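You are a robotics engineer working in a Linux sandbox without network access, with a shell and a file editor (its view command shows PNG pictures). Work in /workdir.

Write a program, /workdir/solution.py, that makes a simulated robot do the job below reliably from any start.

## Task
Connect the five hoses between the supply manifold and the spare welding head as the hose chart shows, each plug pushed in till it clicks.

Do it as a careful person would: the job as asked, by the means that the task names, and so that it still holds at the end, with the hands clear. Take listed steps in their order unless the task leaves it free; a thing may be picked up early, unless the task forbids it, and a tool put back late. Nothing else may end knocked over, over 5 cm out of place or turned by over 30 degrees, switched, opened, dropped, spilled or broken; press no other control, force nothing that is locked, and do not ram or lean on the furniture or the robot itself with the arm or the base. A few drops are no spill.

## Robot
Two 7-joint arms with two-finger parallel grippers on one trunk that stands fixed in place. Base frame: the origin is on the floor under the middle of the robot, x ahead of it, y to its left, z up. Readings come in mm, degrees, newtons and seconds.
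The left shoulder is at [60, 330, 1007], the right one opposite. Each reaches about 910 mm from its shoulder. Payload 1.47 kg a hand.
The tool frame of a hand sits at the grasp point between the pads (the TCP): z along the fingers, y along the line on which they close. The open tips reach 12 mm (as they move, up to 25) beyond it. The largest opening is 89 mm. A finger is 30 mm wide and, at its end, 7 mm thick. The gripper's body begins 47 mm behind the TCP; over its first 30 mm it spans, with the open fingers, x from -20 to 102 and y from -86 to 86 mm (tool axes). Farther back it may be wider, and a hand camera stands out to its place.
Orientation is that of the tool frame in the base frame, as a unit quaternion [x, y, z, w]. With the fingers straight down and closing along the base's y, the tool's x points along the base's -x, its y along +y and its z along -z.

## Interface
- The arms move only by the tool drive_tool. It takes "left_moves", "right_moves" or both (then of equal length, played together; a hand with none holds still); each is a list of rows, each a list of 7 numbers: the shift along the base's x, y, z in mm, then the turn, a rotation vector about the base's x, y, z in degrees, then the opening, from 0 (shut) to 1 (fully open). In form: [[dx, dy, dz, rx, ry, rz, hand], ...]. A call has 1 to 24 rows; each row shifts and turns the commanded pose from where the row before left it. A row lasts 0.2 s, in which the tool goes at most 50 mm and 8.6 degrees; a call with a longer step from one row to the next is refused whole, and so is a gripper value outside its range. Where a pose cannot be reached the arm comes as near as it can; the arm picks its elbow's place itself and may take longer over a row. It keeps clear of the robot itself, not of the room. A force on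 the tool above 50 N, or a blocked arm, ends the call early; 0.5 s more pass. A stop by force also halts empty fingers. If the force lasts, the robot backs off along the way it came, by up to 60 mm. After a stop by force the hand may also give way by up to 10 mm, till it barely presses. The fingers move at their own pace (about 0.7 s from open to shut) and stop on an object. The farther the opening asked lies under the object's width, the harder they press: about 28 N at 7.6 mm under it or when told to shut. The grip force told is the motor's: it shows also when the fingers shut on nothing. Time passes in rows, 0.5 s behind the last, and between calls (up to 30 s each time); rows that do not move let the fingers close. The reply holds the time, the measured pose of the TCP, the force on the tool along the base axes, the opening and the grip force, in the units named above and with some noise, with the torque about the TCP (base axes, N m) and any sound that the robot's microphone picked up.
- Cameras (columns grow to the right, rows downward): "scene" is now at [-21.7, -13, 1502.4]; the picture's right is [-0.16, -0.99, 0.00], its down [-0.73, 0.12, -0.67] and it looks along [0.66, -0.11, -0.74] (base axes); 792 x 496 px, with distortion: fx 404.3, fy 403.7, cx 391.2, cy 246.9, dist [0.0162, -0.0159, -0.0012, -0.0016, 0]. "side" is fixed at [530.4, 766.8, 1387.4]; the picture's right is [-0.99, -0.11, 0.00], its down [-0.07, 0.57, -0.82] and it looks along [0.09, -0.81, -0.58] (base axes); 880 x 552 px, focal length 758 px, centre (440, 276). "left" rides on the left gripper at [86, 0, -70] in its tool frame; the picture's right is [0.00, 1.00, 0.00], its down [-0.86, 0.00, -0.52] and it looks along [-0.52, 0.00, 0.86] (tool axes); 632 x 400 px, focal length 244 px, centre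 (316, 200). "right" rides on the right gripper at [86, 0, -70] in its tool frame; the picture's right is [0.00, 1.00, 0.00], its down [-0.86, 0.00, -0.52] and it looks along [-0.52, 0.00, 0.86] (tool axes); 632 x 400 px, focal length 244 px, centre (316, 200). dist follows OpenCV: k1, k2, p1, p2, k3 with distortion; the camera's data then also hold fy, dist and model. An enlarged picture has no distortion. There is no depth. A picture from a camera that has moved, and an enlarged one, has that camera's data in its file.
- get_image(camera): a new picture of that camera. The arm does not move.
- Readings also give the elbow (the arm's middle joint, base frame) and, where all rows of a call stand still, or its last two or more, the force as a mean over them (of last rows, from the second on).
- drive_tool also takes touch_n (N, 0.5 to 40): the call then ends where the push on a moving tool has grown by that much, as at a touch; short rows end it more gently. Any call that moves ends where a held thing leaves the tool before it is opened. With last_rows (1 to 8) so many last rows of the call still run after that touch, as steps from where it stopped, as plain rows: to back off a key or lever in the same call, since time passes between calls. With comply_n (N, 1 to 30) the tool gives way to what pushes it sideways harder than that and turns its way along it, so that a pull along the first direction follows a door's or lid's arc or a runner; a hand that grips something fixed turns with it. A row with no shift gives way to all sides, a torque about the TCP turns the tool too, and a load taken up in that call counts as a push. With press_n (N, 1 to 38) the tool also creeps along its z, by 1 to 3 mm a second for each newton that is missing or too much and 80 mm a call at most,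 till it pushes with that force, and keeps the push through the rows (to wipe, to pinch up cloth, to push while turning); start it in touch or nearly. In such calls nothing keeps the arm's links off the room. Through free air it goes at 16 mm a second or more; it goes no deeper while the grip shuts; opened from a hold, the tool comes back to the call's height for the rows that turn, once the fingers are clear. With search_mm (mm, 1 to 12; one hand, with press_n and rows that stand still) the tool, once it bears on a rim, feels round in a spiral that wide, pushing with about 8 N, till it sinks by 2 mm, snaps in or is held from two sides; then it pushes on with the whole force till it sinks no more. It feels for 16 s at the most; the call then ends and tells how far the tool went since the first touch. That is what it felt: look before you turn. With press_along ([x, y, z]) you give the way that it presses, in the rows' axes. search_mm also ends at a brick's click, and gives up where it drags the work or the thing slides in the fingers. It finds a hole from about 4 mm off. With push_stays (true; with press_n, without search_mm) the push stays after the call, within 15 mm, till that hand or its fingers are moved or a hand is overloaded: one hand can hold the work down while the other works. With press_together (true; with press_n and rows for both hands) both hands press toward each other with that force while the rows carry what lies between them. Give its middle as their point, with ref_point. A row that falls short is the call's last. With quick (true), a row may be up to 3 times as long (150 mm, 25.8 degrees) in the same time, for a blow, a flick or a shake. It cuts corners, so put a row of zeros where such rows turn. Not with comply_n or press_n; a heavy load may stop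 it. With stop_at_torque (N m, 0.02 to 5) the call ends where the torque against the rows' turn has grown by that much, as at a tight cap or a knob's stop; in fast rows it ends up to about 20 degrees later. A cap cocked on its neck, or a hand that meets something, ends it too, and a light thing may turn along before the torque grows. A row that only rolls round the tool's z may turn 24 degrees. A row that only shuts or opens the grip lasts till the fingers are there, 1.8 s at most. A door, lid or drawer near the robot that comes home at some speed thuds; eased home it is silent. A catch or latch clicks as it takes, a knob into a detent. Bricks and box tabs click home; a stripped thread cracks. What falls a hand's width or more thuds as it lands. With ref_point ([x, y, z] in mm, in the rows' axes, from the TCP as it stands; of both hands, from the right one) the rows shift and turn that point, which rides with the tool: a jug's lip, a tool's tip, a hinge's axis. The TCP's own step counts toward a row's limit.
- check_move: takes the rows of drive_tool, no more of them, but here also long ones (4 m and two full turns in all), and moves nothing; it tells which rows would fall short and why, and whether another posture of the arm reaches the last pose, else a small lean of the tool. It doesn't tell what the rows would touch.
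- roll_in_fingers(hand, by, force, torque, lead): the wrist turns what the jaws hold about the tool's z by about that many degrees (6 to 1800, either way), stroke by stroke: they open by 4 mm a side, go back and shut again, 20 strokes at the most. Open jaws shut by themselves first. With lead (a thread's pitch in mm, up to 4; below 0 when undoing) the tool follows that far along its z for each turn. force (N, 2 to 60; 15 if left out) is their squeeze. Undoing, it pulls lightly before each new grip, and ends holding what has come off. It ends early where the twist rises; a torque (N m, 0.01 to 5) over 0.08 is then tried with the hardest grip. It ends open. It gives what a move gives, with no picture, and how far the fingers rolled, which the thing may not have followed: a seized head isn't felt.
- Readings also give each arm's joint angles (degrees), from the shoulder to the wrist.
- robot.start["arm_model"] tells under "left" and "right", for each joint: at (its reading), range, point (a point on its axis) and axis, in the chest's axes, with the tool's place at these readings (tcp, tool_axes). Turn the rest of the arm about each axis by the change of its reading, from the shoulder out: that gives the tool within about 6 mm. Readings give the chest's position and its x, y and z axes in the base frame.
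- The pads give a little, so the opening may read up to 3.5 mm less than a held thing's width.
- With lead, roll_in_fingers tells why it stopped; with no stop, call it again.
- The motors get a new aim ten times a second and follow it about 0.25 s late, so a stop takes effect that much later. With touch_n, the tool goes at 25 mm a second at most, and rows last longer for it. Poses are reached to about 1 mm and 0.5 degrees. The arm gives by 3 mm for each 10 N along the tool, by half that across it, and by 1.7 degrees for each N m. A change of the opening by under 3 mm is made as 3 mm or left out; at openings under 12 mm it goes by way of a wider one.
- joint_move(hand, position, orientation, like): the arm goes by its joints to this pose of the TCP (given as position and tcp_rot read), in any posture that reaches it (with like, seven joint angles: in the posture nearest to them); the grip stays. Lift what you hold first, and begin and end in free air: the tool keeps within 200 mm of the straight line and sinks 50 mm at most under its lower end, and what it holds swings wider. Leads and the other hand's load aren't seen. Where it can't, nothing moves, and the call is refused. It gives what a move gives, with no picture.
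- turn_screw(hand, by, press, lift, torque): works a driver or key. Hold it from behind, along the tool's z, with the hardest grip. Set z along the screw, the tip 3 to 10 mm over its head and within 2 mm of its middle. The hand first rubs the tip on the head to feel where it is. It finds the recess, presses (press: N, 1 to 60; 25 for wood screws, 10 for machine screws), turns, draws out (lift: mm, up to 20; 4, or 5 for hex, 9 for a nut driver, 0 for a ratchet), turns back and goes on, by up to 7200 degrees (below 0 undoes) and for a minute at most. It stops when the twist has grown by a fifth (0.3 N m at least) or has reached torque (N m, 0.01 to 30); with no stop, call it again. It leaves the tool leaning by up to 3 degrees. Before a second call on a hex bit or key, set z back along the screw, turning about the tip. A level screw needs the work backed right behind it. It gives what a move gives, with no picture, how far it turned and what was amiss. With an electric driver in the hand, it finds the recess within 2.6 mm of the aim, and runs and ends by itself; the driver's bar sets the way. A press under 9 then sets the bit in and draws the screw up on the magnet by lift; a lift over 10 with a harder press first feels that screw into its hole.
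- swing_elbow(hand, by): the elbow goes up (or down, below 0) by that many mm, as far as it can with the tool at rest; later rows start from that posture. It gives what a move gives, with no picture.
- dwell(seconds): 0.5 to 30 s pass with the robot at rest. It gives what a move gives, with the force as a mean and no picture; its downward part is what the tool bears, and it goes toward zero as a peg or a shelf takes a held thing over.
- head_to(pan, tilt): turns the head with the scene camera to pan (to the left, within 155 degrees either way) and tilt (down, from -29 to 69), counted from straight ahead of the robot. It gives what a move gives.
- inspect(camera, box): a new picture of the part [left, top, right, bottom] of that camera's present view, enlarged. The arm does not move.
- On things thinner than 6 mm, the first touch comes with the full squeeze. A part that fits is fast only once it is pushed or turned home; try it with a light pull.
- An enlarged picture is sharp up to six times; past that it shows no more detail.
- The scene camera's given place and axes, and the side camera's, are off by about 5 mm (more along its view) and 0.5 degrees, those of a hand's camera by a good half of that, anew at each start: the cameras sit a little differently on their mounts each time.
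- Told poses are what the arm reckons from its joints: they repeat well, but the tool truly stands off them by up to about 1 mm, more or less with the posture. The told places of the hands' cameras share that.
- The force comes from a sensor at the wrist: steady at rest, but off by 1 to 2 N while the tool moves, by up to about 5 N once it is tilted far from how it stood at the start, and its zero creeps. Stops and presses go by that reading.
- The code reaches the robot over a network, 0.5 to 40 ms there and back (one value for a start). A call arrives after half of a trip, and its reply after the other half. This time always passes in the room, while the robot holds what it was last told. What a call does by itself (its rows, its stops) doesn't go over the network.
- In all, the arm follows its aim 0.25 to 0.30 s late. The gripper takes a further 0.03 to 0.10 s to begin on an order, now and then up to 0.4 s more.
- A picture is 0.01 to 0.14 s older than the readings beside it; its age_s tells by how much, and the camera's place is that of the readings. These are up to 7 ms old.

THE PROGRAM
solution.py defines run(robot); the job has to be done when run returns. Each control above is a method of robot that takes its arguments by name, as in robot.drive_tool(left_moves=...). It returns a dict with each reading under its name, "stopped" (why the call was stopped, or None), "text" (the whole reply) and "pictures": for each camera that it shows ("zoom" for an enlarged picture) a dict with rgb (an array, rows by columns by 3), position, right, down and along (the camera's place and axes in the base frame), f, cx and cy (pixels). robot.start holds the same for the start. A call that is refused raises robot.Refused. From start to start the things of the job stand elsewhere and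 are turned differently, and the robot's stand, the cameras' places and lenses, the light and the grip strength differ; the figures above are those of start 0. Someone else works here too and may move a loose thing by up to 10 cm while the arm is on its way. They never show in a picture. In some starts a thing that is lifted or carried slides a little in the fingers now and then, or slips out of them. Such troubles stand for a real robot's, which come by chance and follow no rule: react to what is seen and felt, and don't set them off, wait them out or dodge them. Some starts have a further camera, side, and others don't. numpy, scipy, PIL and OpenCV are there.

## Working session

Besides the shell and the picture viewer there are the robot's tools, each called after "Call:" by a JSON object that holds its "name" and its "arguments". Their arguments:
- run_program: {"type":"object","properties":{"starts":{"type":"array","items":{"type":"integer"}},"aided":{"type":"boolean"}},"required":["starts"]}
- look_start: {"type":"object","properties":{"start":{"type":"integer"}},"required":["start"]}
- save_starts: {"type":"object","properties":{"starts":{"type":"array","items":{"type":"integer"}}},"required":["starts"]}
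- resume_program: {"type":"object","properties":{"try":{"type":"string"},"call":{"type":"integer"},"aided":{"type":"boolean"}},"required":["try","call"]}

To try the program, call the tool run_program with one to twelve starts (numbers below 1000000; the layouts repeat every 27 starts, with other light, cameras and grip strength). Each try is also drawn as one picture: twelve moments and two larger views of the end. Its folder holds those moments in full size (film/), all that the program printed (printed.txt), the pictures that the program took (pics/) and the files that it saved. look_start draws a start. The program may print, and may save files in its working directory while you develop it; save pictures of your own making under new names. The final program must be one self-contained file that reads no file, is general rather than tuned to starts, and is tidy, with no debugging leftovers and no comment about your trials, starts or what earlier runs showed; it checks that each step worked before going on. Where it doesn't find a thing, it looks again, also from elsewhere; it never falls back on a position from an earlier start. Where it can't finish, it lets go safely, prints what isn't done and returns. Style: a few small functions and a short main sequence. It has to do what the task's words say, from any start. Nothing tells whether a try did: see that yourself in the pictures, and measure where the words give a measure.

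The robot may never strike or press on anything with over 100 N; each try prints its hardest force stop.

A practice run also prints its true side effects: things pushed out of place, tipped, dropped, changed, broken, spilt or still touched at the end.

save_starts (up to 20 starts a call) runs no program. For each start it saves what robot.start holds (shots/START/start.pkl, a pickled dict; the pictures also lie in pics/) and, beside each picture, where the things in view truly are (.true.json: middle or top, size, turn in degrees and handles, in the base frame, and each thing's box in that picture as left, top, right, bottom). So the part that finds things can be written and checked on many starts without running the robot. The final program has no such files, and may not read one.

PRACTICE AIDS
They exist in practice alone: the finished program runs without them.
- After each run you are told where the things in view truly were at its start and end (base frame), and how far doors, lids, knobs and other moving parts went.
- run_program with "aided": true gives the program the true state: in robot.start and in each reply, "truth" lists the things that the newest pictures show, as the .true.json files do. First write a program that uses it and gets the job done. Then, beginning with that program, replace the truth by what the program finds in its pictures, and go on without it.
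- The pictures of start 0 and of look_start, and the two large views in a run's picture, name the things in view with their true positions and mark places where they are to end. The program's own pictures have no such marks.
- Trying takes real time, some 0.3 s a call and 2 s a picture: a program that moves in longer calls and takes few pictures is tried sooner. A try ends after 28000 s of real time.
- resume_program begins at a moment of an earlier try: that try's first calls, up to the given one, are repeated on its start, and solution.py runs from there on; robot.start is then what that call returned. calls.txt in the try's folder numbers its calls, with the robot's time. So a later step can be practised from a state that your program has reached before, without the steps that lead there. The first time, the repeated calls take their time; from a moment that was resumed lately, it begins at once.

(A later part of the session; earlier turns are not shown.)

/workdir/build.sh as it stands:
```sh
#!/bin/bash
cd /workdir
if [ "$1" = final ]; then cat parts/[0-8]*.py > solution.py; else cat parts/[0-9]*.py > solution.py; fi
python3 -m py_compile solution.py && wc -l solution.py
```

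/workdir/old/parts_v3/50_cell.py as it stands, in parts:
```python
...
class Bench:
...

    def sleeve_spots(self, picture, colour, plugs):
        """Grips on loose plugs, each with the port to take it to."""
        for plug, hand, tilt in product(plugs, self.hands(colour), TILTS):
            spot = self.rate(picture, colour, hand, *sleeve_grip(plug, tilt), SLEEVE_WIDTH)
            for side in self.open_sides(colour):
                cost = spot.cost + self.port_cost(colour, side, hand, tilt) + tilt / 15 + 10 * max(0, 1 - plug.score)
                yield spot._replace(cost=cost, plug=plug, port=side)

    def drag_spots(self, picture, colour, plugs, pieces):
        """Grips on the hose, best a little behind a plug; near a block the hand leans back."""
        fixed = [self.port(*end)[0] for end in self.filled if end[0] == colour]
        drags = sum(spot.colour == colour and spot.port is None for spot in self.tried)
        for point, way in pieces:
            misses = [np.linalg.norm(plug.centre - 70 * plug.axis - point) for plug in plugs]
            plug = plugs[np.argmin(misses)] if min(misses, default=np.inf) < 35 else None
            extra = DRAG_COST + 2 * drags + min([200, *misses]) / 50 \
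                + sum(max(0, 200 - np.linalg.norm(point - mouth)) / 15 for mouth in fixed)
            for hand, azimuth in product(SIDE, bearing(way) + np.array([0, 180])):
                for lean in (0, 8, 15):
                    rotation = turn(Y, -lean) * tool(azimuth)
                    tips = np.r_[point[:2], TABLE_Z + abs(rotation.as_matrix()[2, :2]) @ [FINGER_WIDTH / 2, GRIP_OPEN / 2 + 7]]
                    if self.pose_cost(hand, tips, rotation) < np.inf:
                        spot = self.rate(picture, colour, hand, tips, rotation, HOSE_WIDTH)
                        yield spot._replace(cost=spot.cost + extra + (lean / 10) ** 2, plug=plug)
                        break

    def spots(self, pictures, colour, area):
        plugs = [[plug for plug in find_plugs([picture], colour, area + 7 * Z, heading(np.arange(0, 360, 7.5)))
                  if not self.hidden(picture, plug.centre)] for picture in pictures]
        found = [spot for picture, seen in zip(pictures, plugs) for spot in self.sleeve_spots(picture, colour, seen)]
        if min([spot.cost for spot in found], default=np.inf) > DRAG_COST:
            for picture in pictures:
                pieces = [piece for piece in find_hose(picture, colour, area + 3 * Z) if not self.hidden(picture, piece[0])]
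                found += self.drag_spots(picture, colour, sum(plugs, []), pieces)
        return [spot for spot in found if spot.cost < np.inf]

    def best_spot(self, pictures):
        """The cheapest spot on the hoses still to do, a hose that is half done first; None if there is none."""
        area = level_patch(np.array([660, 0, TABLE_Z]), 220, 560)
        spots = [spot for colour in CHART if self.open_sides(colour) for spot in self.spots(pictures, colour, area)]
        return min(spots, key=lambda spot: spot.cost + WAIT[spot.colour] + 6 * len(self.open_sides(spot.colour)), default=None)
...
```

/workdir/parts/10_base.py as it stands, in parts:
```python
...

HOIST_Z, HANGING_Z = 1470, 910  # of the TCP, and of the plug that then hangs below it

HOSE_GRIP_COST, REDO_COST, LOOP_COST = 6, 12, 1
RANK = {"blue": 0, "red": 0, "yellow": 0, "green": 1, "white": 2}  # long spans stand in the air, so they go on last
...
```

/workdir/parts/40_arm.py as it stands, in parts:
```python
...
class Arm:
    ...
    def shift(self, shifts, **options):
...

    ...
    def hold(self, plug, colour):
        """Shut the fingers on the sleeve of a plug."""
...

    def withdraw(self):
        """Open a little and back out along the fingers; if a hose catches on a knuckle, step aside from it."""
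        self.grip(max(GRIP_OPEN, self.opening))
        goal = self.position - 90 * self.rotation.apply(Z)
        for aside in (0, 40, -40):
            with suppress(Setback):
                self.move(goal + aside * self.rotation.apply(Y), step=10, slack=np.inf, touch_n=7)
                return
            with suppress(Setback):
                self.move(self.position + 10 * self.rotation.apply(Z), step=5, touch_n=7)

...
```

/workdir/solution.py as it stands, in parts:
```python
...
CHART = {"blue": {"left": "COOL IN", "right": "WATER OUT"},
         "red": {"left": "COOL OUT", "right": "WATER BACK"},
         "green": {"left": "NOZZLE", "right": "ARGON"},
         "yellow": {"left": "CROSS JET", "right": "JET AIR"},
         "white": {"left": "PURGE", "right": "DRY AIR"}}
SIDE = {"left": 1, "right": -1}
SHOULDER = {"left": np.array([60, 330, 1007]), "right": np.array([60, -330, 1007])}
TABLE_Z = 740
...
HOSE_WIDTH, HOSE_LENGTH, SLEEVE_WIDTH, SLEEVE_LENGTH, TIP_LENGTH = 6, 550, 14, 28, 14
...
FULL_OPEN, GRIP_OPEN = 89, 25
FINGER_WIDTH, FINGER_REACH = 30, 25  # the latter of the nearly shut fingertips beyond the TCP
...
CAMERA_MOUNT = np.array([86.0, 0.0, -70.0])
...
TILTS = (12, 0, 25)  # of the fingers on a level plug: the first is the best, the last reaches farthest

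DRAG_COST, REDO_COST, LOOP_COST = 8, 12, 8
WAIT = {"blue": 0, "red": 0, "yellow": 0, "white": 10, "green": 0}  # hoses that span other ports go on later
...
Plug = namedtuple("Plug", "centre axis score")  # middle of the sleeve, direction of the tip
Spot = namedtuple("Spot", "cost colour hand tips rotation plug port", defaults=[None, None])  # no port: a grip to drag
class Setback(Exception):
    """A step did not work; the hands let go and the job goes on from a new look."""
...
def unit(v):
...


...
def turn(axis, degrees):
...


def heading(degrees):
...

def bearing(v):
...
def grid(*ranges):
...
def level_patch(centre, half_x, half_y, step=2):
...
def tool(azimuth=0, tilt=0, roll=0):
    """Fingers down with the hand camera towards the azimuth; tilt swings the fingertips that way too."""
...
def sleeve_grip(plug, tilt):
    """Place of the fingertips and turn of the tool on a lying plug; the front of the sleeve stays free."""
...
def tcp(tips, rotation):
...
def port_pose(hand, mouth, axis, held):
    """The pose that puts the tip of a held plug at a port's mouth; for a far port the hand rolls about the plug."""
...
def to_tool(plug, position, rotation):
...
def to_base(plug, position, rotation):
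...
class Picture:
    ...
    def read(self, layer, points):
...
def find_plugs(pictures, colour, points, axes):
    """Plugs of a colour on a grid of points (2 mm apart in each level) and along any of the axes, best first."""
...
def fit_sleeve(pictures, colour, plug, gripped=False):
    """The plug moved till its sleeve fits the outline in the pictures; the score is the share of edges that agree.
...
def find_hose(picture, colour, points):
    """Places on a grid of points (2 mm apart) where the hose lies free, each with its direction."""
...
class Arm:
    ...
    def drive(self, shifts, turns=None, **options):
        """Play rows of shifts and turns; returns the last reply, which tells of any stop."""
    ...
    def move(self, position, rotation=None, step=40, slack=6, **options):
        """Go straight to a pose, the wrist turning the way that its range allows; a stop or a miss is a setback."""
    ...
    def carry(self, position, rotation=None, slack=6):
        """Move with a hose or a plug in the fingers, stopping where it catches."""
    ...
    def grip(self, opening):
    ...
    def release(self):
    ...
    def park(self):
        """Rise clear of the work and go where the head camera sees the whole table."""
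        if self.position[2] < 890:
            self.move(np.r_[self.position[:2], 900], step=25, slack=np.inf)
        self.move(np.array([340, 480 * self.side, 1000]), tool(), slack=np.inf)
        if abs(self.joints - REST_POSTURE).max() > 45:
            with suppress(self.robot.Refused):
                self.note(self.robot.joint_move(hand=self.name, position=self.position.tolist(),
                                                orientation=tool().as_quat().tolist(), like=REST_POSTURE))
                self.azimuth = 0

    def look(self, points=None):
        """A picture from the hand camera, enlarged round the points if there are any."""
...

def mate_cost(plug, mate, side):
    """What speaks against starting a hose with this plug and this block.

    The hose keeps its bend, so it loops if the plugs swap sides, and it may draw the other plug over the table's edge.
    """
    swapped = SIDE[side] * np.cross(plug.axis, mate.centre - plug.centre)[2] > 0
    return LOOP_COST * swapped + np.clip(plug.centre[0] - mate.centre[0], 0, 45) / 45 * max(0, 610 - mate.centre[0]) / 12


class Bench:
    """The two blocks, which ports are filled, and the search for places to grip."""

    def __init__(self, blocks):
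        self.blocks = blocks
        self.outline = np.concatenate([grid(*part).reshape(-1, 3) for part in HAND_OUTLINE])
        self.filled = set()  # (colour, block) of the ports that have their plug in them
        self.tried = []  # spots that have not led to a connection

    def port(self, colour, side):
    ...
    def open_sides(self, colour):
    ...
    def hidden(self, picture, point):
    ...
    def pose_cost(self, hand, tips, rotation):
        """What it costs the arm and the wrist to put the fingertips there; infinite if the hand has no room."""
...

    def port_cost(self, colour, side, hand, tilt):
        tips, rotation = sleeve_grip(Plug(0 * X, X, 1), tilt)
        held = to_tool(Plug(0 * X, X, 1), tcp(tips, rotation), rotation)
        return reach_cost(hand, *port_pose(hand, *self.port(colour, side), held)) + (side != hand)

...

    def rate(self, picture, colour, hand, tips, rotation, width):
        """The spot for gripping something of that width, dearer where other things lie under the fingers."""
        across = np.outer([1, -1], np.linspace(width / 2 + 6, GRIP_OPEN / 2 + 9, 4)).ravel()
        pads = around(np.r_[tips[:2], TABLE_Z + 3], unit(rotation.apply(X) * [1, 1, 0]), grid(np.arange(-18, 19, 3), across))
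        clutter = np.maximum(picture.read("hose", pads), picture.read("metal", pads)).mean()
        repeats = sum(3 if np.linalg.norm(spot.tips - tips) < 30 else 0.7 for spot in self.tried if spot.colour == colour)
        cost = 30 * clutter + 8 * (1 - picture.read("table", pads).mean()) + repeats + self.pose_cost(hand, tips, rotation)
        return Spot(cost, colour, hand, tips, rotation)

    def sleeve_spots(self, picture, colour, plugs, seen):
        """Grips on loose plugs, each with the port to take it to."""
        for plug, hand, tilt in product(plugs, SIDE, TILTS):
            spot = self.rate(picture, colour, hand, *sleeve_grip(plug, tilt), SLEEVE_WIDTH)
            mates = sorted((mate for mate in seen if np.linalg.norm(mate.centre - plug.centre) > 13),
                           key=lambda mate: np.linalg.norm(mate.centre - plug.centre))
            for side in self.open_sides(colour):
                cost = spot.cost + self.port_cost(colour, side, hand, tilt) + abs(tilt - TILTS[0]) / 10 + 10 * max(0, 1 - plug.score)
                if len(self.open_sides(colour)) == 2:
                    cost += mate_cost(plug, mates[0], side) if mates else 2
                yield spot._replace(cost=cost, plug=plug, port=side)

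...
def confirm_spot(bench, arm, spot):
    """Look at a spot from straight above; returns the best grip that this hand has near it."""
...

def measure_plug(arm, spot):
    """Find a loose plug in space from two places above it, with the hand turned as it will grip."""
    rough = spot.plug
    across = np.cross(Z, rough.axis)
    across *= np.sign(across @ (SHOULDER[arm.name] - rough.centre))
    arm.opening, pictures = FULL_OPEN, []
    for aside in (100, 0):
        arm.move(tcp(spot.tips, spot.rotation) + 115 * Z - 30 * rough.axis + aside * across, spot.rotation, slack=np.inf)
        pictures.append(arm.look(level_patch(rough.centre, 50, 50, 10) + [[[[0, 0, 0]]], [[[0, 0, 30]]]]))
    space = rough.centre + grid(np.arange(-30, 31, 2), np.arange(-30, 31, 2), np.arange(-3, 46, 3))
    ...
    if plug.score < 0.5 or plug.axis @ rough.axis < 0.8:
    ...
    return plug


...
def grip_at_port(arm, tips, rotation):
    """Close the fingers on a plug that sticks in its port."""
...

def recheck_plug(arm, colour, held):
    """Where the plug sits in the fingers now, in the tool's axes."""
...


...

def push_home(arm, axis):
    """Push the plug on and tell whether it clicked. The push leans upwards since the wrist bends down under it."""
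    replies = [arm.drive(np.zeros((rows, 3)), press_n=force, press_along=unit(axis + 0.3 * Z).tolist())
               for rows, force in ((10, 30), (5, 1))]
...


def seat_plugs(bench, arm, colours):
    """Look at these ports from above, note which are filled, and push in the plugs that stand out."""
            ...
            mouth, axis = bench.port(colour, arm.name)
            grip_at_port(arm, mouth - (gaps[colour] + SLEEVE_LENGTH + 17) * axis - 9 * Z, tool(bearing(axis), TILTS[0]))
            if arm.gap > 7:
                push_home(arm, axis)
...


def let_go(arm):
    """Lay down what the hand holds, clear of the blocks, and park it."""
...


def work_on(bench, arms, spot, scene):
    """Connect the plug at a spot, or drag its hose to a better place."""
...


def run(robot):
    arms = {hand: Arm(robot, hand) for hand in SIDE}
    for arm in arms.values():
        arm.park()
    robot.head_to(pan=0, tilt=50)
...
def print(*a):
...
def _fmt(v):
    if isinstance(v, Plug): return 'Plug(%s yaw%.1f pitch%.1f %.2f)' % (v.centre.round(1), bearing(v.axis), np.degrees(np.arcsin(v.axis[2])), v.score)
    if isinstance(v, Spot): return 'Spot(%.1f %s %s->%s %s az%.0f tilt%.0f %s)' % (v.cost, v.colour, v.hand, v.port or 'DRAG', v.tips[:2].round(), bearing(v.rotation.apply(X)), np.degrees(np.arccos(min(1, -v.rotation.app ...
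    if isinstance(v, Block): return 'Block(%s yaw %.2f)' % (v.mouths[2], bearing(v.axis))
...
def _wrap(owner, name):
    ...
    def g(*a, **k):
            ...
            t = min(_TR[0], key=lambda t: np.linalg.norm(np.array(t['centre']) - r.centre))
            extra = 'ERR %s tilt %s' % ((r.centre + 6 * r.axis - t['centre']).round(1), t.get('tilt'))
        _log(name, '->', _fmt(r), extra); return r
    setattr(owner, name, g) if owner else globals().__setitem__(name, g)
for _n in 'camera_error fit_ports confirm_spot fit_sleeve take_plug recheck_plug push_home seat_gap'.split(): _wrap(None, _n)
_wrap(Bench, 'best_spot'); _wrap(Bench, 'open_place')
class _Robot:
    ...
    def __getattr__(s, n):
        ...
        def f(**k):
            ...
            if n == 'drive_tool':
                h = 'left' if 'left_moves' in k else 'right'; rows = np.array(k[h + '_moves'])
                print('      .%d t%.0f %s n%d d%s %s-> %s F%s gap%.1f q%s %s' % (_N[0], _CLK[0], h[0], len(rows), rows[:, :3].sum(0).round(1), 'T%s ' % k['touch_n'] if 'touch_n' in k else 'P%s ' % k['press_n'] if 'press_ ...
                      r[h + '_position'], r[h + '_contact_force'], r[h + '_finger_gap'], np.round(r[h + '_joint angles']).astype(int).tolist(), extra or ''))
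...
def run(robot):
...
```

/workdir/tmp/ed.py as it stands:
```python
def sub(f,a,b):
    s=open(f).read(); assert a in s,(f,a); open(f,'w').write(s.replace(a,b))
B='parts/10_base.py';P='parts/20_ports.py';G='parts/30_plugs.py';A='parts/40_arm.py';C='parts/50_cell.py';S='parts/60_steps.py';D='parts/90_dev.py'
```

```bash
cd /workdir && python3 - <<'EOF'
exec(open('tmp/ed.py').read())
s=open(C).read()
a=s.index('def mate_cost'); b=s.index('class Bench')
s=s[:a]+s[b:]
a=s.index('    def port_cost'); b=s.index('    def rate(')
s=s[:a]+s[b:]
a=s.index('    def sleeve_spots')
s=s[:a]+'''    def sleeve_spots(self, picture, colour, plugs):
        """Grips on loose plugs. A hose keeps its bend, so it lies best if the plugs do not swap sides."""
        for plug, hand, tilt in product(plugs, self.open_sides(colour), TILTS):
            spot = self.rate(picture, colour, hand, *sleeve_grip(plug, tilt), SLEEVE_WIDTH)
            swapped = any(SIDE[hand] * np.cross(plug.axis, mate.centre - plug.centre)[2] > 5 for mate in plugs)
            cost = spot.cost + abs(tilt - TILTS[0]) / 10 + 10 * max(0, 1 - plug.score) + SWAP_COST * swapped
            yield spot._replace(cost=cost, plug=plug)

    def hose_spots(self, picture, colour, plugs, pieces):
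        """Grips on the hose with the camera towards its nearer end, best a little behind a plug."""
        for (point, way), hand, sign in product(pieces, SIDE, (1, -1)):
            to_plug = min((plug.centre - point for plug in plugs), key=np.linalg.norm, default=200 * sign * way)
            if sign * way @ to_plug < 0:
                continue
            for lean in (0, 8, 15):
                rotation = turn(Y, -lean) * tool(bearing(sign * way))
                tips = np.r_[point[:2], TABLE_Z + abs(rotation.as_matrix()[2, :2]) @ [FINGER_WIDTH / 2, GRIP_OPEN / 2 + 7]]
                if self.pose_cost(hand, tips, rotation) < np.inf:
                    spot, behind = self.rate(picture, colour, hand, tips, rotation, HOSE_WIDTH), np.linalg.norm(to_plug)
                    yield spot._replace(cost=spot.cost + HOSE_GRIP_COST + abs(behind - 70) / 40 + (lean / 10) ** 2, behind=behind)
                    break

    def seated_spot(self, colour, side):
        """The grip on a connected plug, to begin its hose anew."""
        mouth, axis = self.port(colour, side)
        plug = Plug(mouth - SLEEVE_LENGTH / 2 * axis, axis, 1)
        return Spot(REDO_COST, colour, side, *sleeve_grip(plug, TILTS[0]), plug)

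    def spots(self, pictures, colour, area):
        plugs = [[plug for plug in find_plugs([picture], colour, area + 7 * Z, heading(np.arange(0, 360, 7.5)))
                  if not self.hidden(picture, plug.centre)] for picture in pictures]
        found = [spot for picture, own in zip(pictures, plugs) for spot in self.sleeve_spots(picture, colour, own)]
        if len(self.open_sides(colour)) == 2 and min([spot.cost for spot in found], default=np.inf) > HOSE_GRIP_COST:
            for picture in pictures:
                pieces = [piece for piece in find_hose(picture, colour, area + 3 * Z) if not self.hidden(picture, piece[0])]
                found += self.hose_spots(picture, colour, sum(plugs, []), pieces)
        return [spot for spot in found if spot.cost < np.inf]

    def best_spot(self, pictures):
        """Where to grip next: a hose that is half done comes first, then the one that lies deepest."""
        area = level_patch(np.array([660, 0, TABLE_Z]), 220, 560)
        choices = []
        for colour in filter(self.open_sides, CHART):
            spots = self.spots(pictures, colour, area) + [self.seated_spot(*end) for end in self.filled if end[0] == colour]
            choices += sorted(spots, key=lambda spot: spot.cost)[:1]
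        return min(choices, default=None, key=lambda spot: (len(self.open_sides(spot.colour)), RANK[spot.colour], -spot.tips[0]))
'''
open(C,'w').write(s)
sub(B,'LOOP_COST','SWAP_COST')
s=open(S).read()
a=s.index('def measure_plug'); b=s.index('def push_home')
s=s[:a]+'''def measure_plug(arm, colour, poses, space, axes):
    """Find the plug nearest to the middle of a grid of space, along one of the axes, from two poses of the hand."""
    arm.opening, pictures = FULL_OPEN, []
    low, high = space.min((0, 1, 2)), space.max((0, 1, 2))
    for pose in poses:
        arm.move(*pose, slack=np.inf)
        pictures.append(arm.look(grid(*zip(low - [20, 20, 0], high + [20, 20, 0]))))
    plugs = find_plugs(pictures, colour, space, axes)
    if plugs:
        plug = fit_sleeve(pictures, colour, min(plugs, key=lambda plug: np.linalg.norm(plug.centre - (low + high) / 2)))
        if plug.score >= 0.5:
            return plug
    raise Setback(f"the {colour} plug is not where it should be")


def lower_fingers(arm, tips, rotation):
    """Bring the half open fingers down to a place, or onto the table if they meet it there."""
    position = tcp(tips, rotation)
    arm.opening = GRIP_OPEN
    arm.move(np.r_[position[:2], TABLE_Z + 130], rotation)
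    arm.move(position + 45 * Z, rotation, step=20, touch_n=7)
    way = position + 4 * Z - arm.position
    arm.shift(np.r_[np.tile(way / 12, (12, 1)), np.tile(-0.7 * Z, (12, 1))], touch_n=4)
    if arm.position[2] > position[2] + 4.5:
        raise Setback(f"something lies under the {arm.name} hand")


def take_lying_plug(arm, spot):
    rough = spot.plug
    across = np.cross(Z, rough.axis)
    across *= np.sign(across @ (SHOULDER[arm.name] - rough.centre))
    poses = [(tcp(spot.tips, spot.rotation) + 115 * Z - 30 * rough.axis + aside * across, spot.rotation) for aside in (100, 0)]
    space = rough.centre + grid(np.arange(-30, 31, 2), np.arange(-30, 31, 2), np.arange(-3, 37, 3))
    angles = grid(np.arange(-15, 46, 15), bearing(rough.axis) + np.arange(-15, 16, 7.5)).reshape(-1, 2)
    plug = measure_plug(arm, spot.colour, poses, space, Rotation.from_euler("yz", angles, degrees=True).apply(X))
    lying = plug._replace(centre=np.r_[plug.centre[:2], max(plug.centre[2] - 3, TABLE_Z + SLEEVE_WIDTH / 2)])
    lower_fingers(arm, *sleeve_grip(lying, np.degrees(np.arcsin(spot.rotation.apply(X)[2]))))
    arm.hold(plug, spot.colour)


def take_lying_hose(arm, spot):
    lower_fingers(arm, spot.tips, spot.rotation)
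    arm.move(arm.position - 9 * abs(spot.rotation.apply(Y)[2]) * Z)  # the lower finger of a leaning hand rises as it shuts
    arm.grip(0)
    if not 3.5 < arm.gap < 8:
        raise Setback(f"the fingers closed to {arm.gap} mm instead of on the {spot.colour} hose")


def reach_port(arm, tips, rotation):
    """Put the half open fingers round a plug that sticks in its port."""
    arm.opening = GRIP_OPEN
    arm.move(tcp(tips, rotation) + 70 * Z, rotation, step=25)
    arm.move(tcp(tips, rotation), step=8, touch_n=7)


def unplug(arm, spot):
    reach_port(arm, spot.tips, spot.rotation)
    arm.hold(spot.plug, spot.colour)
    arm.move(arm.position - 35 * spot.plug.axis, step=3)


def lift(arm):
    """Raise what the hand holds from the table, away from the blocks."""
    x, y, z = arm.position
    arm.carry(np.array([min(x, 680), y, z + 25]))
    arm.carry(np.array([np.clip(x, 560, 610), y, 980]))


def take_hanging_plug(arm, colour, centre):
    """Look down on the plug that hangs near a place, first widely and then closely, and grip it from the side."""
    way = heading(-80 * arm.side)
    view = tool(bearing(-way), -35)
    axes = Rotation.from_euler("yz", grid([90, 75, 55], np.arange(0, 360, 45)).reshape(-1, 2), degrees=True).apply(X)
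    for reach, step in ((90, 4), (20, 2)):
        cameras = centre + (220 + reach) * unit(Z - way) + np.outer([55, -55], np.cross(way, Z)) * arm.side
        space = centre + grid(*[np.arange(-reach, reach + 1, 2)] * 2, np.arange(-reach, reach + 1, step))
        plug = measure_plug(arm, colour, [(camera - view.apply(CAMERA_MOUNT), view) for camera in cameras], space, axes)
        centre = plug.centre
    upright = Rotation.align_vectors([plug.axis, way], [X, -Z], weights=[np.inf, 1])[0]
    tips, rotation = sleeve_grip(Plug(-2 * Z, X, 1), TILTS[0])
    position, rotation = tcp(centre + upright.apply(tips), upright * rotation), upright * rotation
    arm.opening = 45
    arm.move(position - 80 * rotation.apply(Z), rotation)
    arm.move(position, rotation, step=10, touch_n=7)
    arm.hold(plug, colour)


def share_hose(holder, taker, colour, behind):
    """Hoist the hose till its far end hangs free, and take that with the other hand."""
    holder.carry(np.array([590, 40 * holder.side, HOIST_Z - 0.7 * behind]), tool(-45 * holder.side, 75))
    take_hanging_plug(taker, colour, np.r_[holder.position[:2], holder.position[2] - HANGING_LENGTH + behind])
    if holder.plug is None:
        carry({arm: (np.array([600, 110 * arm.side, 880]), tool(60 * arm.side)) for arm in (holder, taker)})
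        holder.withdraw()
        holder.park()
        share_hose(taker, holder, colour, 0)


def carry_to_ports(bench, arms, colour):
    """Lower the hose over the others, with the plugs ending just before their ports."""
    for back, rise in ((100, 170), (25, 40), (20, 0)):
        ports = {arm: bench.port(colour, arm.name) for arm in arms}
        carry({arm: port_pose(mouth - back * axis + rise * Z, axis, arm.plug) for arm, (mouth, axis) in ports.items()})


def recheck_plug(arm, colour):
    """Where the plug sits in the fingers now, in the tool's axes."""
    was = to_base(arm.plug, arm.position, arm.rotation)
    seen = fit_sleeve([arm.look(level_patch(was.centre, 26, 26))], colour, was, gripped=True)
    if seen.score < 0.5 or arm.gap < 11:
        raise Setback(f"the {colour} plug is not seen in the fingers")
    return to_tool(seen, arm.position, arm.rotation)


def enter_port(arm, colour, mouth, axis):
    """Feel the tip of the held plug into its port."""
    for _ in range(3):
        arm.plug = recheck_plug(arm, colour)
        position, rotation = port_pose(mouth, axis, arm.plug)
        arm.move(position - 6 * axis, rotation, step=5)
        arm.move(position - 2 * axis, rotation, step=2)
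        arm.shift(np.tile(axis, (14, 1)), touch_n=9)
        if (arm.position - position) @ axis < 3.5:
            arm.shift(np.zeros((2, 3)), press_n=12, search_mm=5, press_along=axis.tolist())
        offset = arm.position - position
        if offset @ axis > 3.5 and np.linalg.norm(np.cross(offset, axis)) < 7:
            return
        arm.move(arm.position - 20 * axis, step=5)
    raise Setback(f"the {colour} plug does not find its port")


'''+s[b:]
s=s.replace('arm.drive(np.zeros((rows, 3))','arm.shift(np.zeros((rows, 3))')
s=s.replace('''            grip_at_port(arm, mouth - (gaps[colour] + SLEEVE_LENGTH + 17) * axis - 9 * Z, tool(bearing(axis), TILTS[0]))
''','''            reach_port(arm, mouth - (gaps[colour] + SLEEVE_LENGTH + 17) * axis - 9 * Z, tool(bearing(axis), TILTS[0]))
            arm.grip(0)
''').replace('''                push_home(arm, axis)
            arm.release()''','''                push_home(arm, axis)
            arm.withdraw()''')
a=s.index('def let_go'); b=s.index('def run(')
s=s[:a]+'''def let_go(arms):
    """Lay down along the table what the hands hold, and park them."""
    laden = [arm for arm in arms if arm.opening == 0 and arm.gap > 3 and arm.position[2] > TABLE_Z + 45]
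    if laden:
        with suppress(Setback):
            carry({arm: (np.r_[min(arm.position[0], 640), arm.position[1:]], None) for arm in laden})
            for height in (870, TABLE_Z + 45):
                carry({arm: (np.array([610, 240 / len(laden) * arm.side, height]), tool(60 * arm.side)) for arm in laden})
    for arm in arms:
        with suppress(Setback):
            if arm.opening < FULL_OPEN:
                arm.withdraw()
            arm.park()


def connect_hose(bench, arms, spot):
    """Take a hose up at a spot and put its loose plugs into their ports."""
    holder, colour = arms[spot.hand], spot.colour
    bench.tried.append(spot)
    if (colour, spot.hand) in bench.filled:
        unplug(holder, spot)
        bench.filled.remove((colour, spot.hand))
    else:
        spot = bench.tried[-1] = confirm_spot(bench, holder, spot)
        (take_lying_plug if spot.plug else take_lying_hose)(holder, spot)
    lift(holder)
    working = [arms[side] for side in bench.open_sides(colour)]
    for taker in set(working) - {holder}:
        share_hose(holder, taker, colour, spot.behind)
    carry_to_ports(bench, working, colour)
    silent = []
    for arm in working:
        mouth, axis = bench.port(colour, arm.name)
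        enter_port(arm, colour, mouth, axis)
        if not push_home(arm, axis):
            silent.append(arm)
        bench.filled.add((colour, arm.name))
        arm.withdraw()
        arm.park()
    bench.tried = [earlier for earlier in bench.tried if earlier.colour != colour]
    for arm in silent:
        seat_plugs(bench, arm, [colour])


'''+s[b:]
s=s.replace('work_on(bench, arms, spot, scene)','connect_hose(bench, arms, spot)').replace('''            for arm in arms.values():
                let_go(arm)''','''            let_go(arms.values())''')
open(S,'w').write(s)
sub(B,'HOIST_Z, HANGING_Z = 1470, 910  # of the TCP, and of the plug that then hangs below it','HOIST_Z, HANGING_LENGTH = 1470, 555  # height of the TCP, and how far a plug then hangs below it')
sub(A,'''        self.grip(max(GRIP_OPEN, self.opening))''','''        self.grip(max(GRIP_OPEN, self.opening))''')
sub(A,'''        self.move(np.array([340, 480 * self.side, 1000]), tool(), slack=np.inf)''','''        self.opening = FULL_OPEN
        self.move(np.array([340, 480 * self.side, 1000]), tool(), slack=np.inf)''')
sub(D,"v.port or 'DRAG'","'HOSE%.0f' % v.behind if v.behind else 'plug'")
sub(D,"take_plug recheck_plug","recheck_plug")
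sub(D,"; _wrap(Bench, 'open_place')","")
sub(D,'''                h = 'left' if 'left_moves' in k else 'right'; rows = np.array(k[h + '_moves'])
                print(''','''              for h in [h for h in SIDE if h + '_moves' in k]:
                rows = np.array(k[h + '_moves'])
                print(''')
sub(D,"extra = 'ERR %s tilt %s' % ((r.centre + 6 * r.axis - t['centre']).round(1), t.get('tilt'))","extra = 'ERR %s tilt %s' % ((r.centre + 6 * r.axis - t['centre']).round(1), t.get('tilt'))")
EOF
./build.sh; python3 -m pyflakes solution.py 2>/dev/null | head
```

```text
896 solution.py
```

Call:
{"name": "run_program", "arguments": {"starts": [0,5,10,13], "aided": true}}

```text
start 0: the program ran to its end; ended at 1804 s after 596 calls; force stops 0; side effects: blue hose a on the floor; blue hose b on the floor; green hose a on the floor; green hose b on the floor; picture: runs/027_start0/film.png
truly, at the start (base frame, mm): blue hose middle [695.0, 156.0, 746.0]; blue hose plug middle [771.0, 22.0, 747.0], turned -30.0 degrees; blue hose plug middle [731.0, 43.0, 747.0], turned 149.0 degrees; red hose middle [672.0, -244.0, 744.0]; red hose plug middle [634.0, -102.0, 747.0], turned -150.0 degrees; red hose plug middle [673.0, -79.0, 747.0], turned 37.0 degrees; green hose middle [630.0, 154.0, 744.0]; green hose plug middle [686.0, -1.0, 747.0], turned -36.0 degrees; green hose plug middle [641.0, -11.0, 747.0], turned -126.0 degrees; yellow hose middle [570.0, -135.0, 744.0]; yellow hose plug middle [525.0, 23.0, 747.0], turned 48.0 degrees; yellow hose plug middle [570.0, 29.0, 747.0], turned 151.0 degrees; white hose middle [781.0, -374.0, 744.0]; white hose plug middle [625.0, -425.0, 747.0], turned -92.0 degrees; white hose plug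 middle [617.0, -380.0, 747.0], turned 100.0 degrees
truly, at the end (base frame, mm): blue hose middle [512.0, -158.0, 4.0]; blue hose plug middle [408.0, -24.0, 7.0], turned -89.0 degrees; blue hose plug middle [376.0, -175.0, 7.0], turned 129.0 degrees; red hose middle [582.0, 61.0, 780.0]; red hose plug middle [718.0, 220.0, 798.0], turned -88.0 degrees; red hose plug middle [718.0, -112.0, 798.0], turned 91.0 degrees; green hose middle [283.0, 189.0, 4.0]; green hose plug middle [501.0, 210.0, 7.0], turned 89.0 degrees; green hose plug middle [267.0, -21.0, 7.0], turned 16.0 degrees; yellow hose middle [581.0, -37.0, 782.0]; yellow hose plug middle [718.0, 124.0, 798.0], turned -89.0 degrees; yellow hose plug middle [716.0, -208.0, 798.0], turned 90.0 degrees; white hose middle [640.0, -229.0, 772.0]; white hose plug middle [529.0, -110.0, 747.0], turned 32.0 degrees; white hose plug middle [582.0, -81.0, 752.0], turned 15.0 degrees
END calls 596 clock 1803.7 real 3952

start 5: the program ran to its end; ended at 1614 s after 584 calls; force stops 0; side effects: none; picture: runs/027_start5/film.png
truly, at the start (base frame, mm): blue hose middle [701.0, 283.0, 744.0]; blue hose plug middle [688.0, 116.0, 747.0], turned -135.0 degrees; blue hose plug middle [645.0, 132.0, 747.0], turned 166.0 degrees; red hose middle [696.0, -224.0, 744.0]; red hose plug middle [647.0, -81.0, 747.0], turned -155.0 degrees; red hose plug middle [687.0, -58.0, 747.0], turned -179.0 degrees; green hose middle [512.0, 243.0, 743.0]; green hose plug middle [568.0, 88.0, 747.0], turned 12.0 degrees; green hose plug middle [523.0, 78.0, 747.0], turned 12.0 degrees; yellow hose middle [584.0, -223.0, 744.0]; yellow hose plug middle [543.0, -64.0, 747.0], turned 46.0 degrees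; yellow hose plug middle [589.0, -59.0, 747.0], turned 149.0 degrees; white hose middle [722.0, -491.0, 744.0]; white hose plug middle [573.0, -421.0, 747.0], turned 84.0 degrees; white hose plug middle [598.0, -382.0, 747.0], turned -160.0 degrees
truly, at the end (base frame, mm): blue hose middle [583.0, 99.0, 770.0]; blue hose plug middle [715.0, -64.0, 798.0], turned 90.0 degrees; blue hose plug middle [718.0, 268.0, 798.0], turned -87.0 degrees; red hose middle [583.0, 57.0, 779.0]; red hose plug middle [718.0, 220.0, 798.0], turned -89.0 degrees; red hose plug middle [718.0, -112.0, 798.0], turned 66.0 degrees; green hose middle [622.0, 78.0, 795.0]; green hose plug middle [718.0, 315.0, 798.0], turned -82.0 degrees; green hose plug middle [718.0, -160.0, 798.0], turned 89.0 degrees; yellow hose middle [582.0, -40.0, 778.0]; yellow hose plug middle [717.0, -208.0, 798.0], turned -91.0 degrees; yellow hose plug middle [718.0, 124.0, 798.0], turned 92.0 degrees; white hose middle [722.0, -491.0, 744.0]; white hose plug middle [573.0, -421.0, 747.0], turned 84.0 degrees; white hose plug middle [598.0, -382.0, 747.0], turned -160.0 degrees
END calls 584 clock 1614.3 real 3512

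start 10: the program ran to its end; ended at 1697 s after 600 calls; force stops 0; side effects: yellow hose a on the floor; yellow hose b on the floor; picture: runs/027_start10/film.png
truly, at the start (base frame, mm): blue hose middle [691.0, 252.0, 744.0]; blue hose plug middle [697.0, 87.0, 747.0], turned -146.0 degrees; blue hose plug middle [651.0, 92.0, 747.0], turned -43.0 degrees; red hose middle [621.0, -210.0, 744.0]; red hose plug middle [623.0, -45.0, 747.0], turned 31.0 degrees; red hose plug middle [669.0, -52.0, 747.0], turned 134.0 degrees; green hose middle [538.0, 213.0, 744.0]; green hose plug middle [581.0, 54.0, 747.0], turned -133.0 degrees; green hose plug middle [536.0, 48.0, 747.0], turned -30.0 degrees; yellow hose middle [513.0, -215.0, 744.0]; yellow hose plug middle [514.0, -50.0, 747.0], turned -8.0 degrees; yellow hose plug middle [560.0, -57.0, 747.0], turned -8.0 degrees; white hose middle [814.0, -349.0, 744.0]; white hose plug middle [695.0, -463.0, 747.0], turned 166.0 degrees; white hose plug middle [668.0, -426.0, 747.0], turned -91.0 degrees
truly, at the end (base frame, mm): blue hose middle [584.0, 98.0, 771.0]; blue hose plug middle [718.0, -64.0, 798.0], turned 89.0 degrees; blue hose plug middle [718.0, 268.0, 798.0], turned -88.0 degrees; red hose middle [580.0, 55.0, 773.0]; red hose plug middle [716.0, 220.0, 798.0], turned -91.0 degrees; red hose plug middle [718.0, -112.0, 798.0], turned 85.0 degrees; green hose middle [630.0, 76.0, 787.0]; green hose plug middle [717.0, 315.0, 798.0], turned -87.0 degrees; green hose plug middle [718.0, -160.0, 798.0], turned 88.0 degrees; yellow hose middle [495.0, 178.0, 4.0]; yellow hose plug middle [380.0, 377.0, 8.0], turned -108.0 degrees; yellow hose plug middle [376.0,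 -21.0, 8.0], turned 44.0 degrees; white hose middle [605.0, -43.0, 789.0]; white hose plug middle [718.0, 172.0, 798.0], turned -89.0 degrees; white hose plug middle [718.0, -256.0, 798.0], turned -97.0 degrees
END calls 600 clock 1697.0 real 3759

start 13: the program ran to its end; ended at 1492 s after 557 calls; force stops 0; side effects: green hose a on the floor; green hose b on the floor; picture: runs/027_start13/film.png
truly, at the start (base frame, mm): blue hose middle [684.0, 296.0, 744.0]; blue hose plug middle [695.0, 131.0, 747.0], turned -144.0 degrees; blue hose plug middle [649.0, 135.0, 747.0], turned -41.0 degrees; red hose middle [662.0, -139.0, 744.0]; red hose plug middle [671.0, 25.0, 747.0], turned 29.0 degrees; red hose plug middle [716.0, 16.0, 747.0], turned 131.0 degrees; green hose middle [585.0, 203.0, 744.0]; green hose plug middle [586.0, 38.0, 747.0], turned -148.0 degrees; green hose plug middle [540.0, 44.0, 747.0], turned -45.0 degrees; yellow hose middle [570.0, -196.0, 744.0]; yellow hose plug middle [582.0, -32.0, 747.0], turned 28.0 degrees; yellow hose plug middle [627.0, -42.0, 747.0], turned 131.0 degrees; white hose middle [724.0, -396.0, 744.0]; white hose plug middle [564.0, -434.0, 747.0], turned 136.0 degrees; white hose plug middle [560.0, -389.0, 747.0], turned -122.0 degrees
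truly, at the end (base frame, mm): blue hose middle [585.0, 99.0, 768.0]; blue hose plug middle [718.0, -64.0, 798.0], turned 89.0 degrees; blue hose plug middle [718.0, 268.0, 798.0], turned -71.0 degrees; red hose middle [581.0, 49.0, 781.0]; red hose plug middle [717.0, 220.0, 798.0], turned -88.0 degrees; red hose plug middle [718.0, -112.0, 798.0], turned -89.0 degrees; green hose middle [310.0, -162.0, 6.0]; green hose plug middle [471.0, -235.0, 8.0], turned 108.0 degrees; green hose plug middle [370.0, -319.0, 7.0], turned -141.0 degrees; yellow hose middle [581.0, -40.0, 784.0]; yellow hose plug middle [714.0, -208.0, 798.0], turned -91.0 degrees; yellow hose plug middle [718.0, 124.0, 798.0], turned 90.0 degrees; white hose middle [510.0, -148.0, 742.0]; white hose plug middle [633.0, -244.0, 747.0], turned 97.0 degrees; white hose plug middle [660.0, -217.0, 747.0], turned -107.0 degrees
END calls 557 clock 1491.6 real 3197
```

```bash
cd /workdir; cat > tmp/ov.sh <<'EOF'
#!/bin/bash
# overview of a run log
grep -v '^      \.' runs/$1/log.txt | grep -v 'camera_error\|fit_ports\|recheck_plug\|not done\|push_home -> True' | sed -e 's/pitch0.0 //; s/ 747\. *\]/]/; s/the commanded pose.*//; s/the force on the tool changed by as much as was asked/TOUCH/; s/stops so far.*//; s/ Plug(\[.*)))*$//; s/fit_sleeve -> Plug/fit/; s/_spot -> Spot//' | awk -v all=$2 '/ fit\(/{ if (!all && $0 ~ /ERR \[ *-?[0-2]\.[0-9]* +-?[0-2]\.[0-9]* +-?[0-2]\./) next } {print}' | cut -c1-150
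EOF
tmp/ov.sh 027_start5 1 | head -120
```

```text
  #26 t33 best(3.9 red right->plug [652. -91.] az120 tilt12 Plug([650. -88.] yaw120.0 1.05)) 
  #28 t38 confirm(4.0 red right->plug [652. -90.] az120 tilt12 Plug([649.8 -87.2] yaw120.0 1.05)) 
  #32 t44 fit([651.3 -87.1 746.2] yaw119.3 0.96) ERR [ 1.3 -0.9 -0.8] tilt 90
  #45 t91 fit([580.4 -59.9 902. ] yaw-56.7 pitch-70.6 0.90) ERR [ 0.5 -3.6 -7.7] tilt 19
setback: the red plug is not where it should be
  #62 t143 best(4.7 blue left->plug [647. 143.] az-112 tilt12 Plug([646. 140.] yaw-112.5 1.05)) 
  #64 t146 confirm(4.0 blue left->plug [649. 141.] az-112 tilt12 Plug([647.4 137.4] yaw-112.5 1.05)) 
  #68 t152 fit([646.6 137.8 745.9] yaw-110.2 pitch-0.9 0.88) ERR [-0.5  0.2 -1.2] tilt 90
  #81 t199 fit([593.4  68.3 915.1] yaw41.2 pitch-77.8 0.92) ERR [ 1.4  2.1 -1.8] tilt 12
  #85 t203 fit([597.5  72.1 912.5] yaw22.9 pitch-77.6 0.90) ERR [ 2.6  1.6 -4.3] tilt 13
  #94 t244 fit([676.1 267.7 795.1] yaw-0.5 pitch-0.0 1.00) ERR [-1.9  0.7 -3.9] tilt 93
  #105 t274 fit([678.5 -64.1 797.6] yaw-0.4 pitch0.3 0.88) ERR [ 5.5 -0.2 -6.4] tilt 88
  #110 t284 push_home -> False 
  #112 t289 SOUND ['heard: thud']
  #115 t297 seat_gap -> None 
  #118 t301 best(12.0 blue left->plug [708. 267.] az-0 tilt12 Plug([711.5 267.2 797.4] yaw-0.4 pitch-0.0 1.00)) 
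  #122 t313 SOUND ['heard: pop']
  #131 t350 fit([594.2  64.7 916.7] yaw33.6 pitch-77.3 0.96) ERR [ 1.3  1.5 -0.1] tilt 12
  #135 t354 fit([595.2  65.8 915.6] yaw22.2 pitch-77.7 0.92) ERR [ 2.3 -0.8 -1.3] tilt 12
  #144 t394 fit([676.9 267.1 794.6] yaw-0.3 pitch-0.0 1.00) ERR [-1.1 -0.9 -2.4] tilt 93
  #154 t418 fit([675.1 -64.6 799.2] yaw-0.5 0.42) ERR [-0.9 -0.6 -0.8] tilt 88
setback: the blue plug is not seen in the fingers
  #164 t442 best(12.0 blue left->plug [708. 267.] az-0 tilt12 Plug([711.5 267.2 797.4] yaw-0.4 pitch-0.0 1.00)) 
  #168 t455 SOUND ['heard: pop']
  #177 t491 fit([592.   64.1 913. ] yaw24.1 pitch-77.5 0.90) ERR [ 1.2  2.6 -2.9] tilt 12
  #181 t495 fit([593.4  66.4 909.2] yaw32.2 pitch-77.4 0.88) ERR [ 1.5  3.1 -6.7] tilt 12
  #190 t534 fit([676.4 266.7 796.1] yaw-0.9 pitch-0.2 1.00) ERR [-0.6 -0.4 -1.9] tilt 91
  #199 t553 fit([667.  -65.6 791. ] yaw-0.3 pitch0.1 0.75) ERR [-3.  -1.6 -8.9] tilt 91
  #205 t570 push_home -> False 
  #210 t582 seat_gap -> None 
  #213 t585 best(12.0 blue left->plug [708. 267.] az-0 tilt12 Plug([711.5 267.2 797.4] yaw-0.4 pitch-0.0 1.00)) 
  #217 t598 SOUND ['heard: pop']
  #226 t634 fit([592.7  62.9 915. ] yaw25.1 pitch-78.1 0.92) ERR [ 1.9  2.4 -1.8] tilt 12
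  #230 t638 fit([593.3  64.7 913.3] yaw25.7 pitch-77.7 0.90) ERR [ 1.5  2.2 -4.5] tilt 12
  #239 t677 fit([676.3 266.6 795.8] yaw-0.8 pitch-0.1 1.00) ERR [-0.7 -0.5 -2.2] tilt 91
  #248 t696 fit([672.1 -65.4 797.4] yaw0.0 pitch-0.0 0.71) ERR [-0.9 -1.4 -1.6] tilt 90
  #253 t706 push_home -> False 
  #258 t719 seat_gap -> 2.399999999999963 
  #265 t733 seat_gap -> 2.399999999999995 
  #272 t747 seat_gap -> 2.3999999999999666 
  #275 t750 best(2.7 yellow right->plug [544. -74.] az98 tilt12 Plug([544. -70.] yaw97.5 1.05)) 
  #277 t753 confirm(4.0 yellow right->plug [543. -73.] az98 tilt12 Plug([542.5 -69.6] yaw97.5 1.04)) 
  #281 t758 fit([544.9 -71.  746.3] yaw96.4 pitch0.5 0.92) ERR [ 1.2 -1.  -0.6] tilt 90
  #294 t806 fit([595.6 -68.7 913.4] yaw-29.6 pitch-85.1 0.83) ERR [-0.9  1.  -1.6] tilt 5
setback: the yellow plug is not where it should be
  #311 t857 best(6.9 yellow right->HOSE61 [ 602. -182.] az-75 tilt0 None) 
  #313 t860 confirm(9.9 yellow right->HOSE64 [ 600. -180.] az-83 tilt0 None) 
  #326 t907 fit([619.8 -24.2 921.5] yaw51.7 pitch-86.2 0.83) ERR [ 0.  -2.9 -5.5] tilt 4
  #330 t912 fit([618.8 -16.5 932. ] yaw52.1 pitch-84.7 0.94) ERR [1.1 4.9 5. ] tilt 5
  #337 t944 SOUND ['heard: thud']
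  #346 t983 fit([558.2  46.5 909.8] yaw-176.2 pitch-85.7 0.79) ERR [ 0.7  1.5 -3.2] tilt 5
  #350 t987 fit([557.6  45.5 910.1] yaw-174.9 pitch-85.5 0.92) ERR [ 0.1  0.4 -2.9] tilt 5
  #359 t1025 fit([676.6 124.2 791.7] yaw-0.7 pitch0.1 0.92) ERR [-3.4  0.1 -0.3] tilt 92
  #368 t1043 fit([ 672.9 -209.2  796.6] yaw-0.3 pitch0.2 0.71) ERR [-1.1 -1.2 -2.4] tilt 91
  #378 t1062 best(0.7 red right->plug [ 546. -279.] az-60 tilt12 Plug([ 548. -282. ] yaw-60.0 1.05)) 
  #380 t1065 confirm(2.4 red right->plug [ 596. -248.] az-53 tilt12 Plug([ 598.2 -250.8 ] yaw-52.5 1.05)) 
  #384 t1069 fit([ 597.7 -250.9  747.7] yaw-55.6 pitch0.3 0.96) ERR [0.  1.2 0.7] tilt 90
  #397 t1118 fit([580.1 -54.5 905.7] yaw-66.7 pitch-68.9 0.92) ERR [-0.  -2.5 -3.9] tilt 19
setback: the red plug is not where it should be
  #413 t1166 best(1.4 red right->plug [ 553. -293.] az-67 tilt12 Plug([ 554. -296. ] yaw-67.5 1.05)) 
  #415 t1168 confirm(4.4 red right->plug [ 551. -291.] az-67 tilt12 Plug([ 552.6 -294.6 ] yaw-67.5 1.05)) 
  #419 t1172 fit([ 554.  -293.9  745.5] yaw-65.0 pitch0.8 0.98) ERR [-0.4  1.7 -1.5] tilt 90
  #432 t1222 fit([545.3 -23.8 910.8] yaw-51.2 pitch-75.6 0.92) ERR [ 0.2 -0.9 -2. ] tilt 14
  #436 t1226 fit([545.3 -23.1 911.2] yaw-52.4 pitch-75.6 0.98) ERR [ 0.2 -0.3 -1.6] tilt 14
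  #445 t1265 fit([674.4 219.3 794.4] yaw-0.7 0.83) ERR [-0.6 -0.8 -2.6] tilt 90
  #454 t1285 fit([ 678.8 -112.8  798.2] yaw-0.2 pitch0.1 1.00) ERR [-0.2 -0.9 -0.8] tilt 87
  #465 t1305 best(0.5 green left->plug [571. 100.] az-75 tilt12 Plug([572.  96.] yaw-75.0 0.98)) 
  #467 t1310 confirm(3.0 green left->plug [570. 101.] az-75 tilt12 Plug([571.   97.5] yaw-75.0 1.05)) 
  #471 t1314 fit([570.   97.8 745.9] yaw-76.5 pitch-0.3 0.81) ERR [-0.6  0.9 -1.2] tilt 90
  #484 t1360 fit([564.1  33.9 908.6] yaw-119.8 pitch-86.8 0.85) ERR [ 1.   3.6 -4.4] tilt 5
  #488 t1363 fit([564.1  31.9 909.1] yaw-115.2 pitch-86.1 0.90) ERR [ 0.9  0.5 -3.9] tilt 5
  #497 t1403 fit([677.2 315.3 795.6] yaw-0.3 pitch-0.3 1.00) ERR [-1.8  0.3 -3.5] tilt 91
  #508 t1431 fit([ 670.8 -160.7  796.7] yaw-0.4 pitch0.2 0.42) ERR [-1.2 -0.7 -2.3] tilt 91
setback: the green plug is not seen in the fingers
  #519 t1453 best(6.0 green right->plug [492. -74.] az-83 tilt12 Plug([492. -78.] yaw-82.5 1.05)) 
setback: no place to grip the green hose where it was seen
  #526 t1460 best(9.0 green right->plug [492. -74.] az-83 tilt12 Plug([492. -78.] yaw-82.5 1.05)) 
setback: no place to grip the green hose where it was seen
  #533 t1470 best(11.9 green right->plug [492. -74.] az-83 tilt12 Plug([492. -78.] yaw-82.5 1.05)) 
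setback: no place to grip the green hose where it was seen
  #540 t1479 best(12.0 green left->plug [708. 315.] az-0 tilt12 Plug([711.9 315.2 797.4] yaw-0.4 pitch-0.0 1.00)) 
  #544 t1490 SOUND ['heard: pop']
  #553 t1528 fit([541.   21.6 896.7] yaw-98.3 pitch-87.2 0.81) ERR [ 2.   2.3 -2.3] tilt 8
  #557 t1530 fit([554.3  30.8 894.8] yaw-69.4 pitch-84.9 0.90) ERR [ 0.5  0.3 -2.2] tilt 6
  #566 t1571 fit([675.7 315.5 794.4] yaw-0.4 pitch0.1 0.62) ERR [-2.3 -0.5 -4.5] tilt 95
  #576 t1596 fit([ 673.2 -160.6  795.9] yaw-0.3 pitch0.1 0.88) ERR [-0.8 -0.7 -2. ] tilt 92
END calls 584 clock 1614.3 real 3512
```

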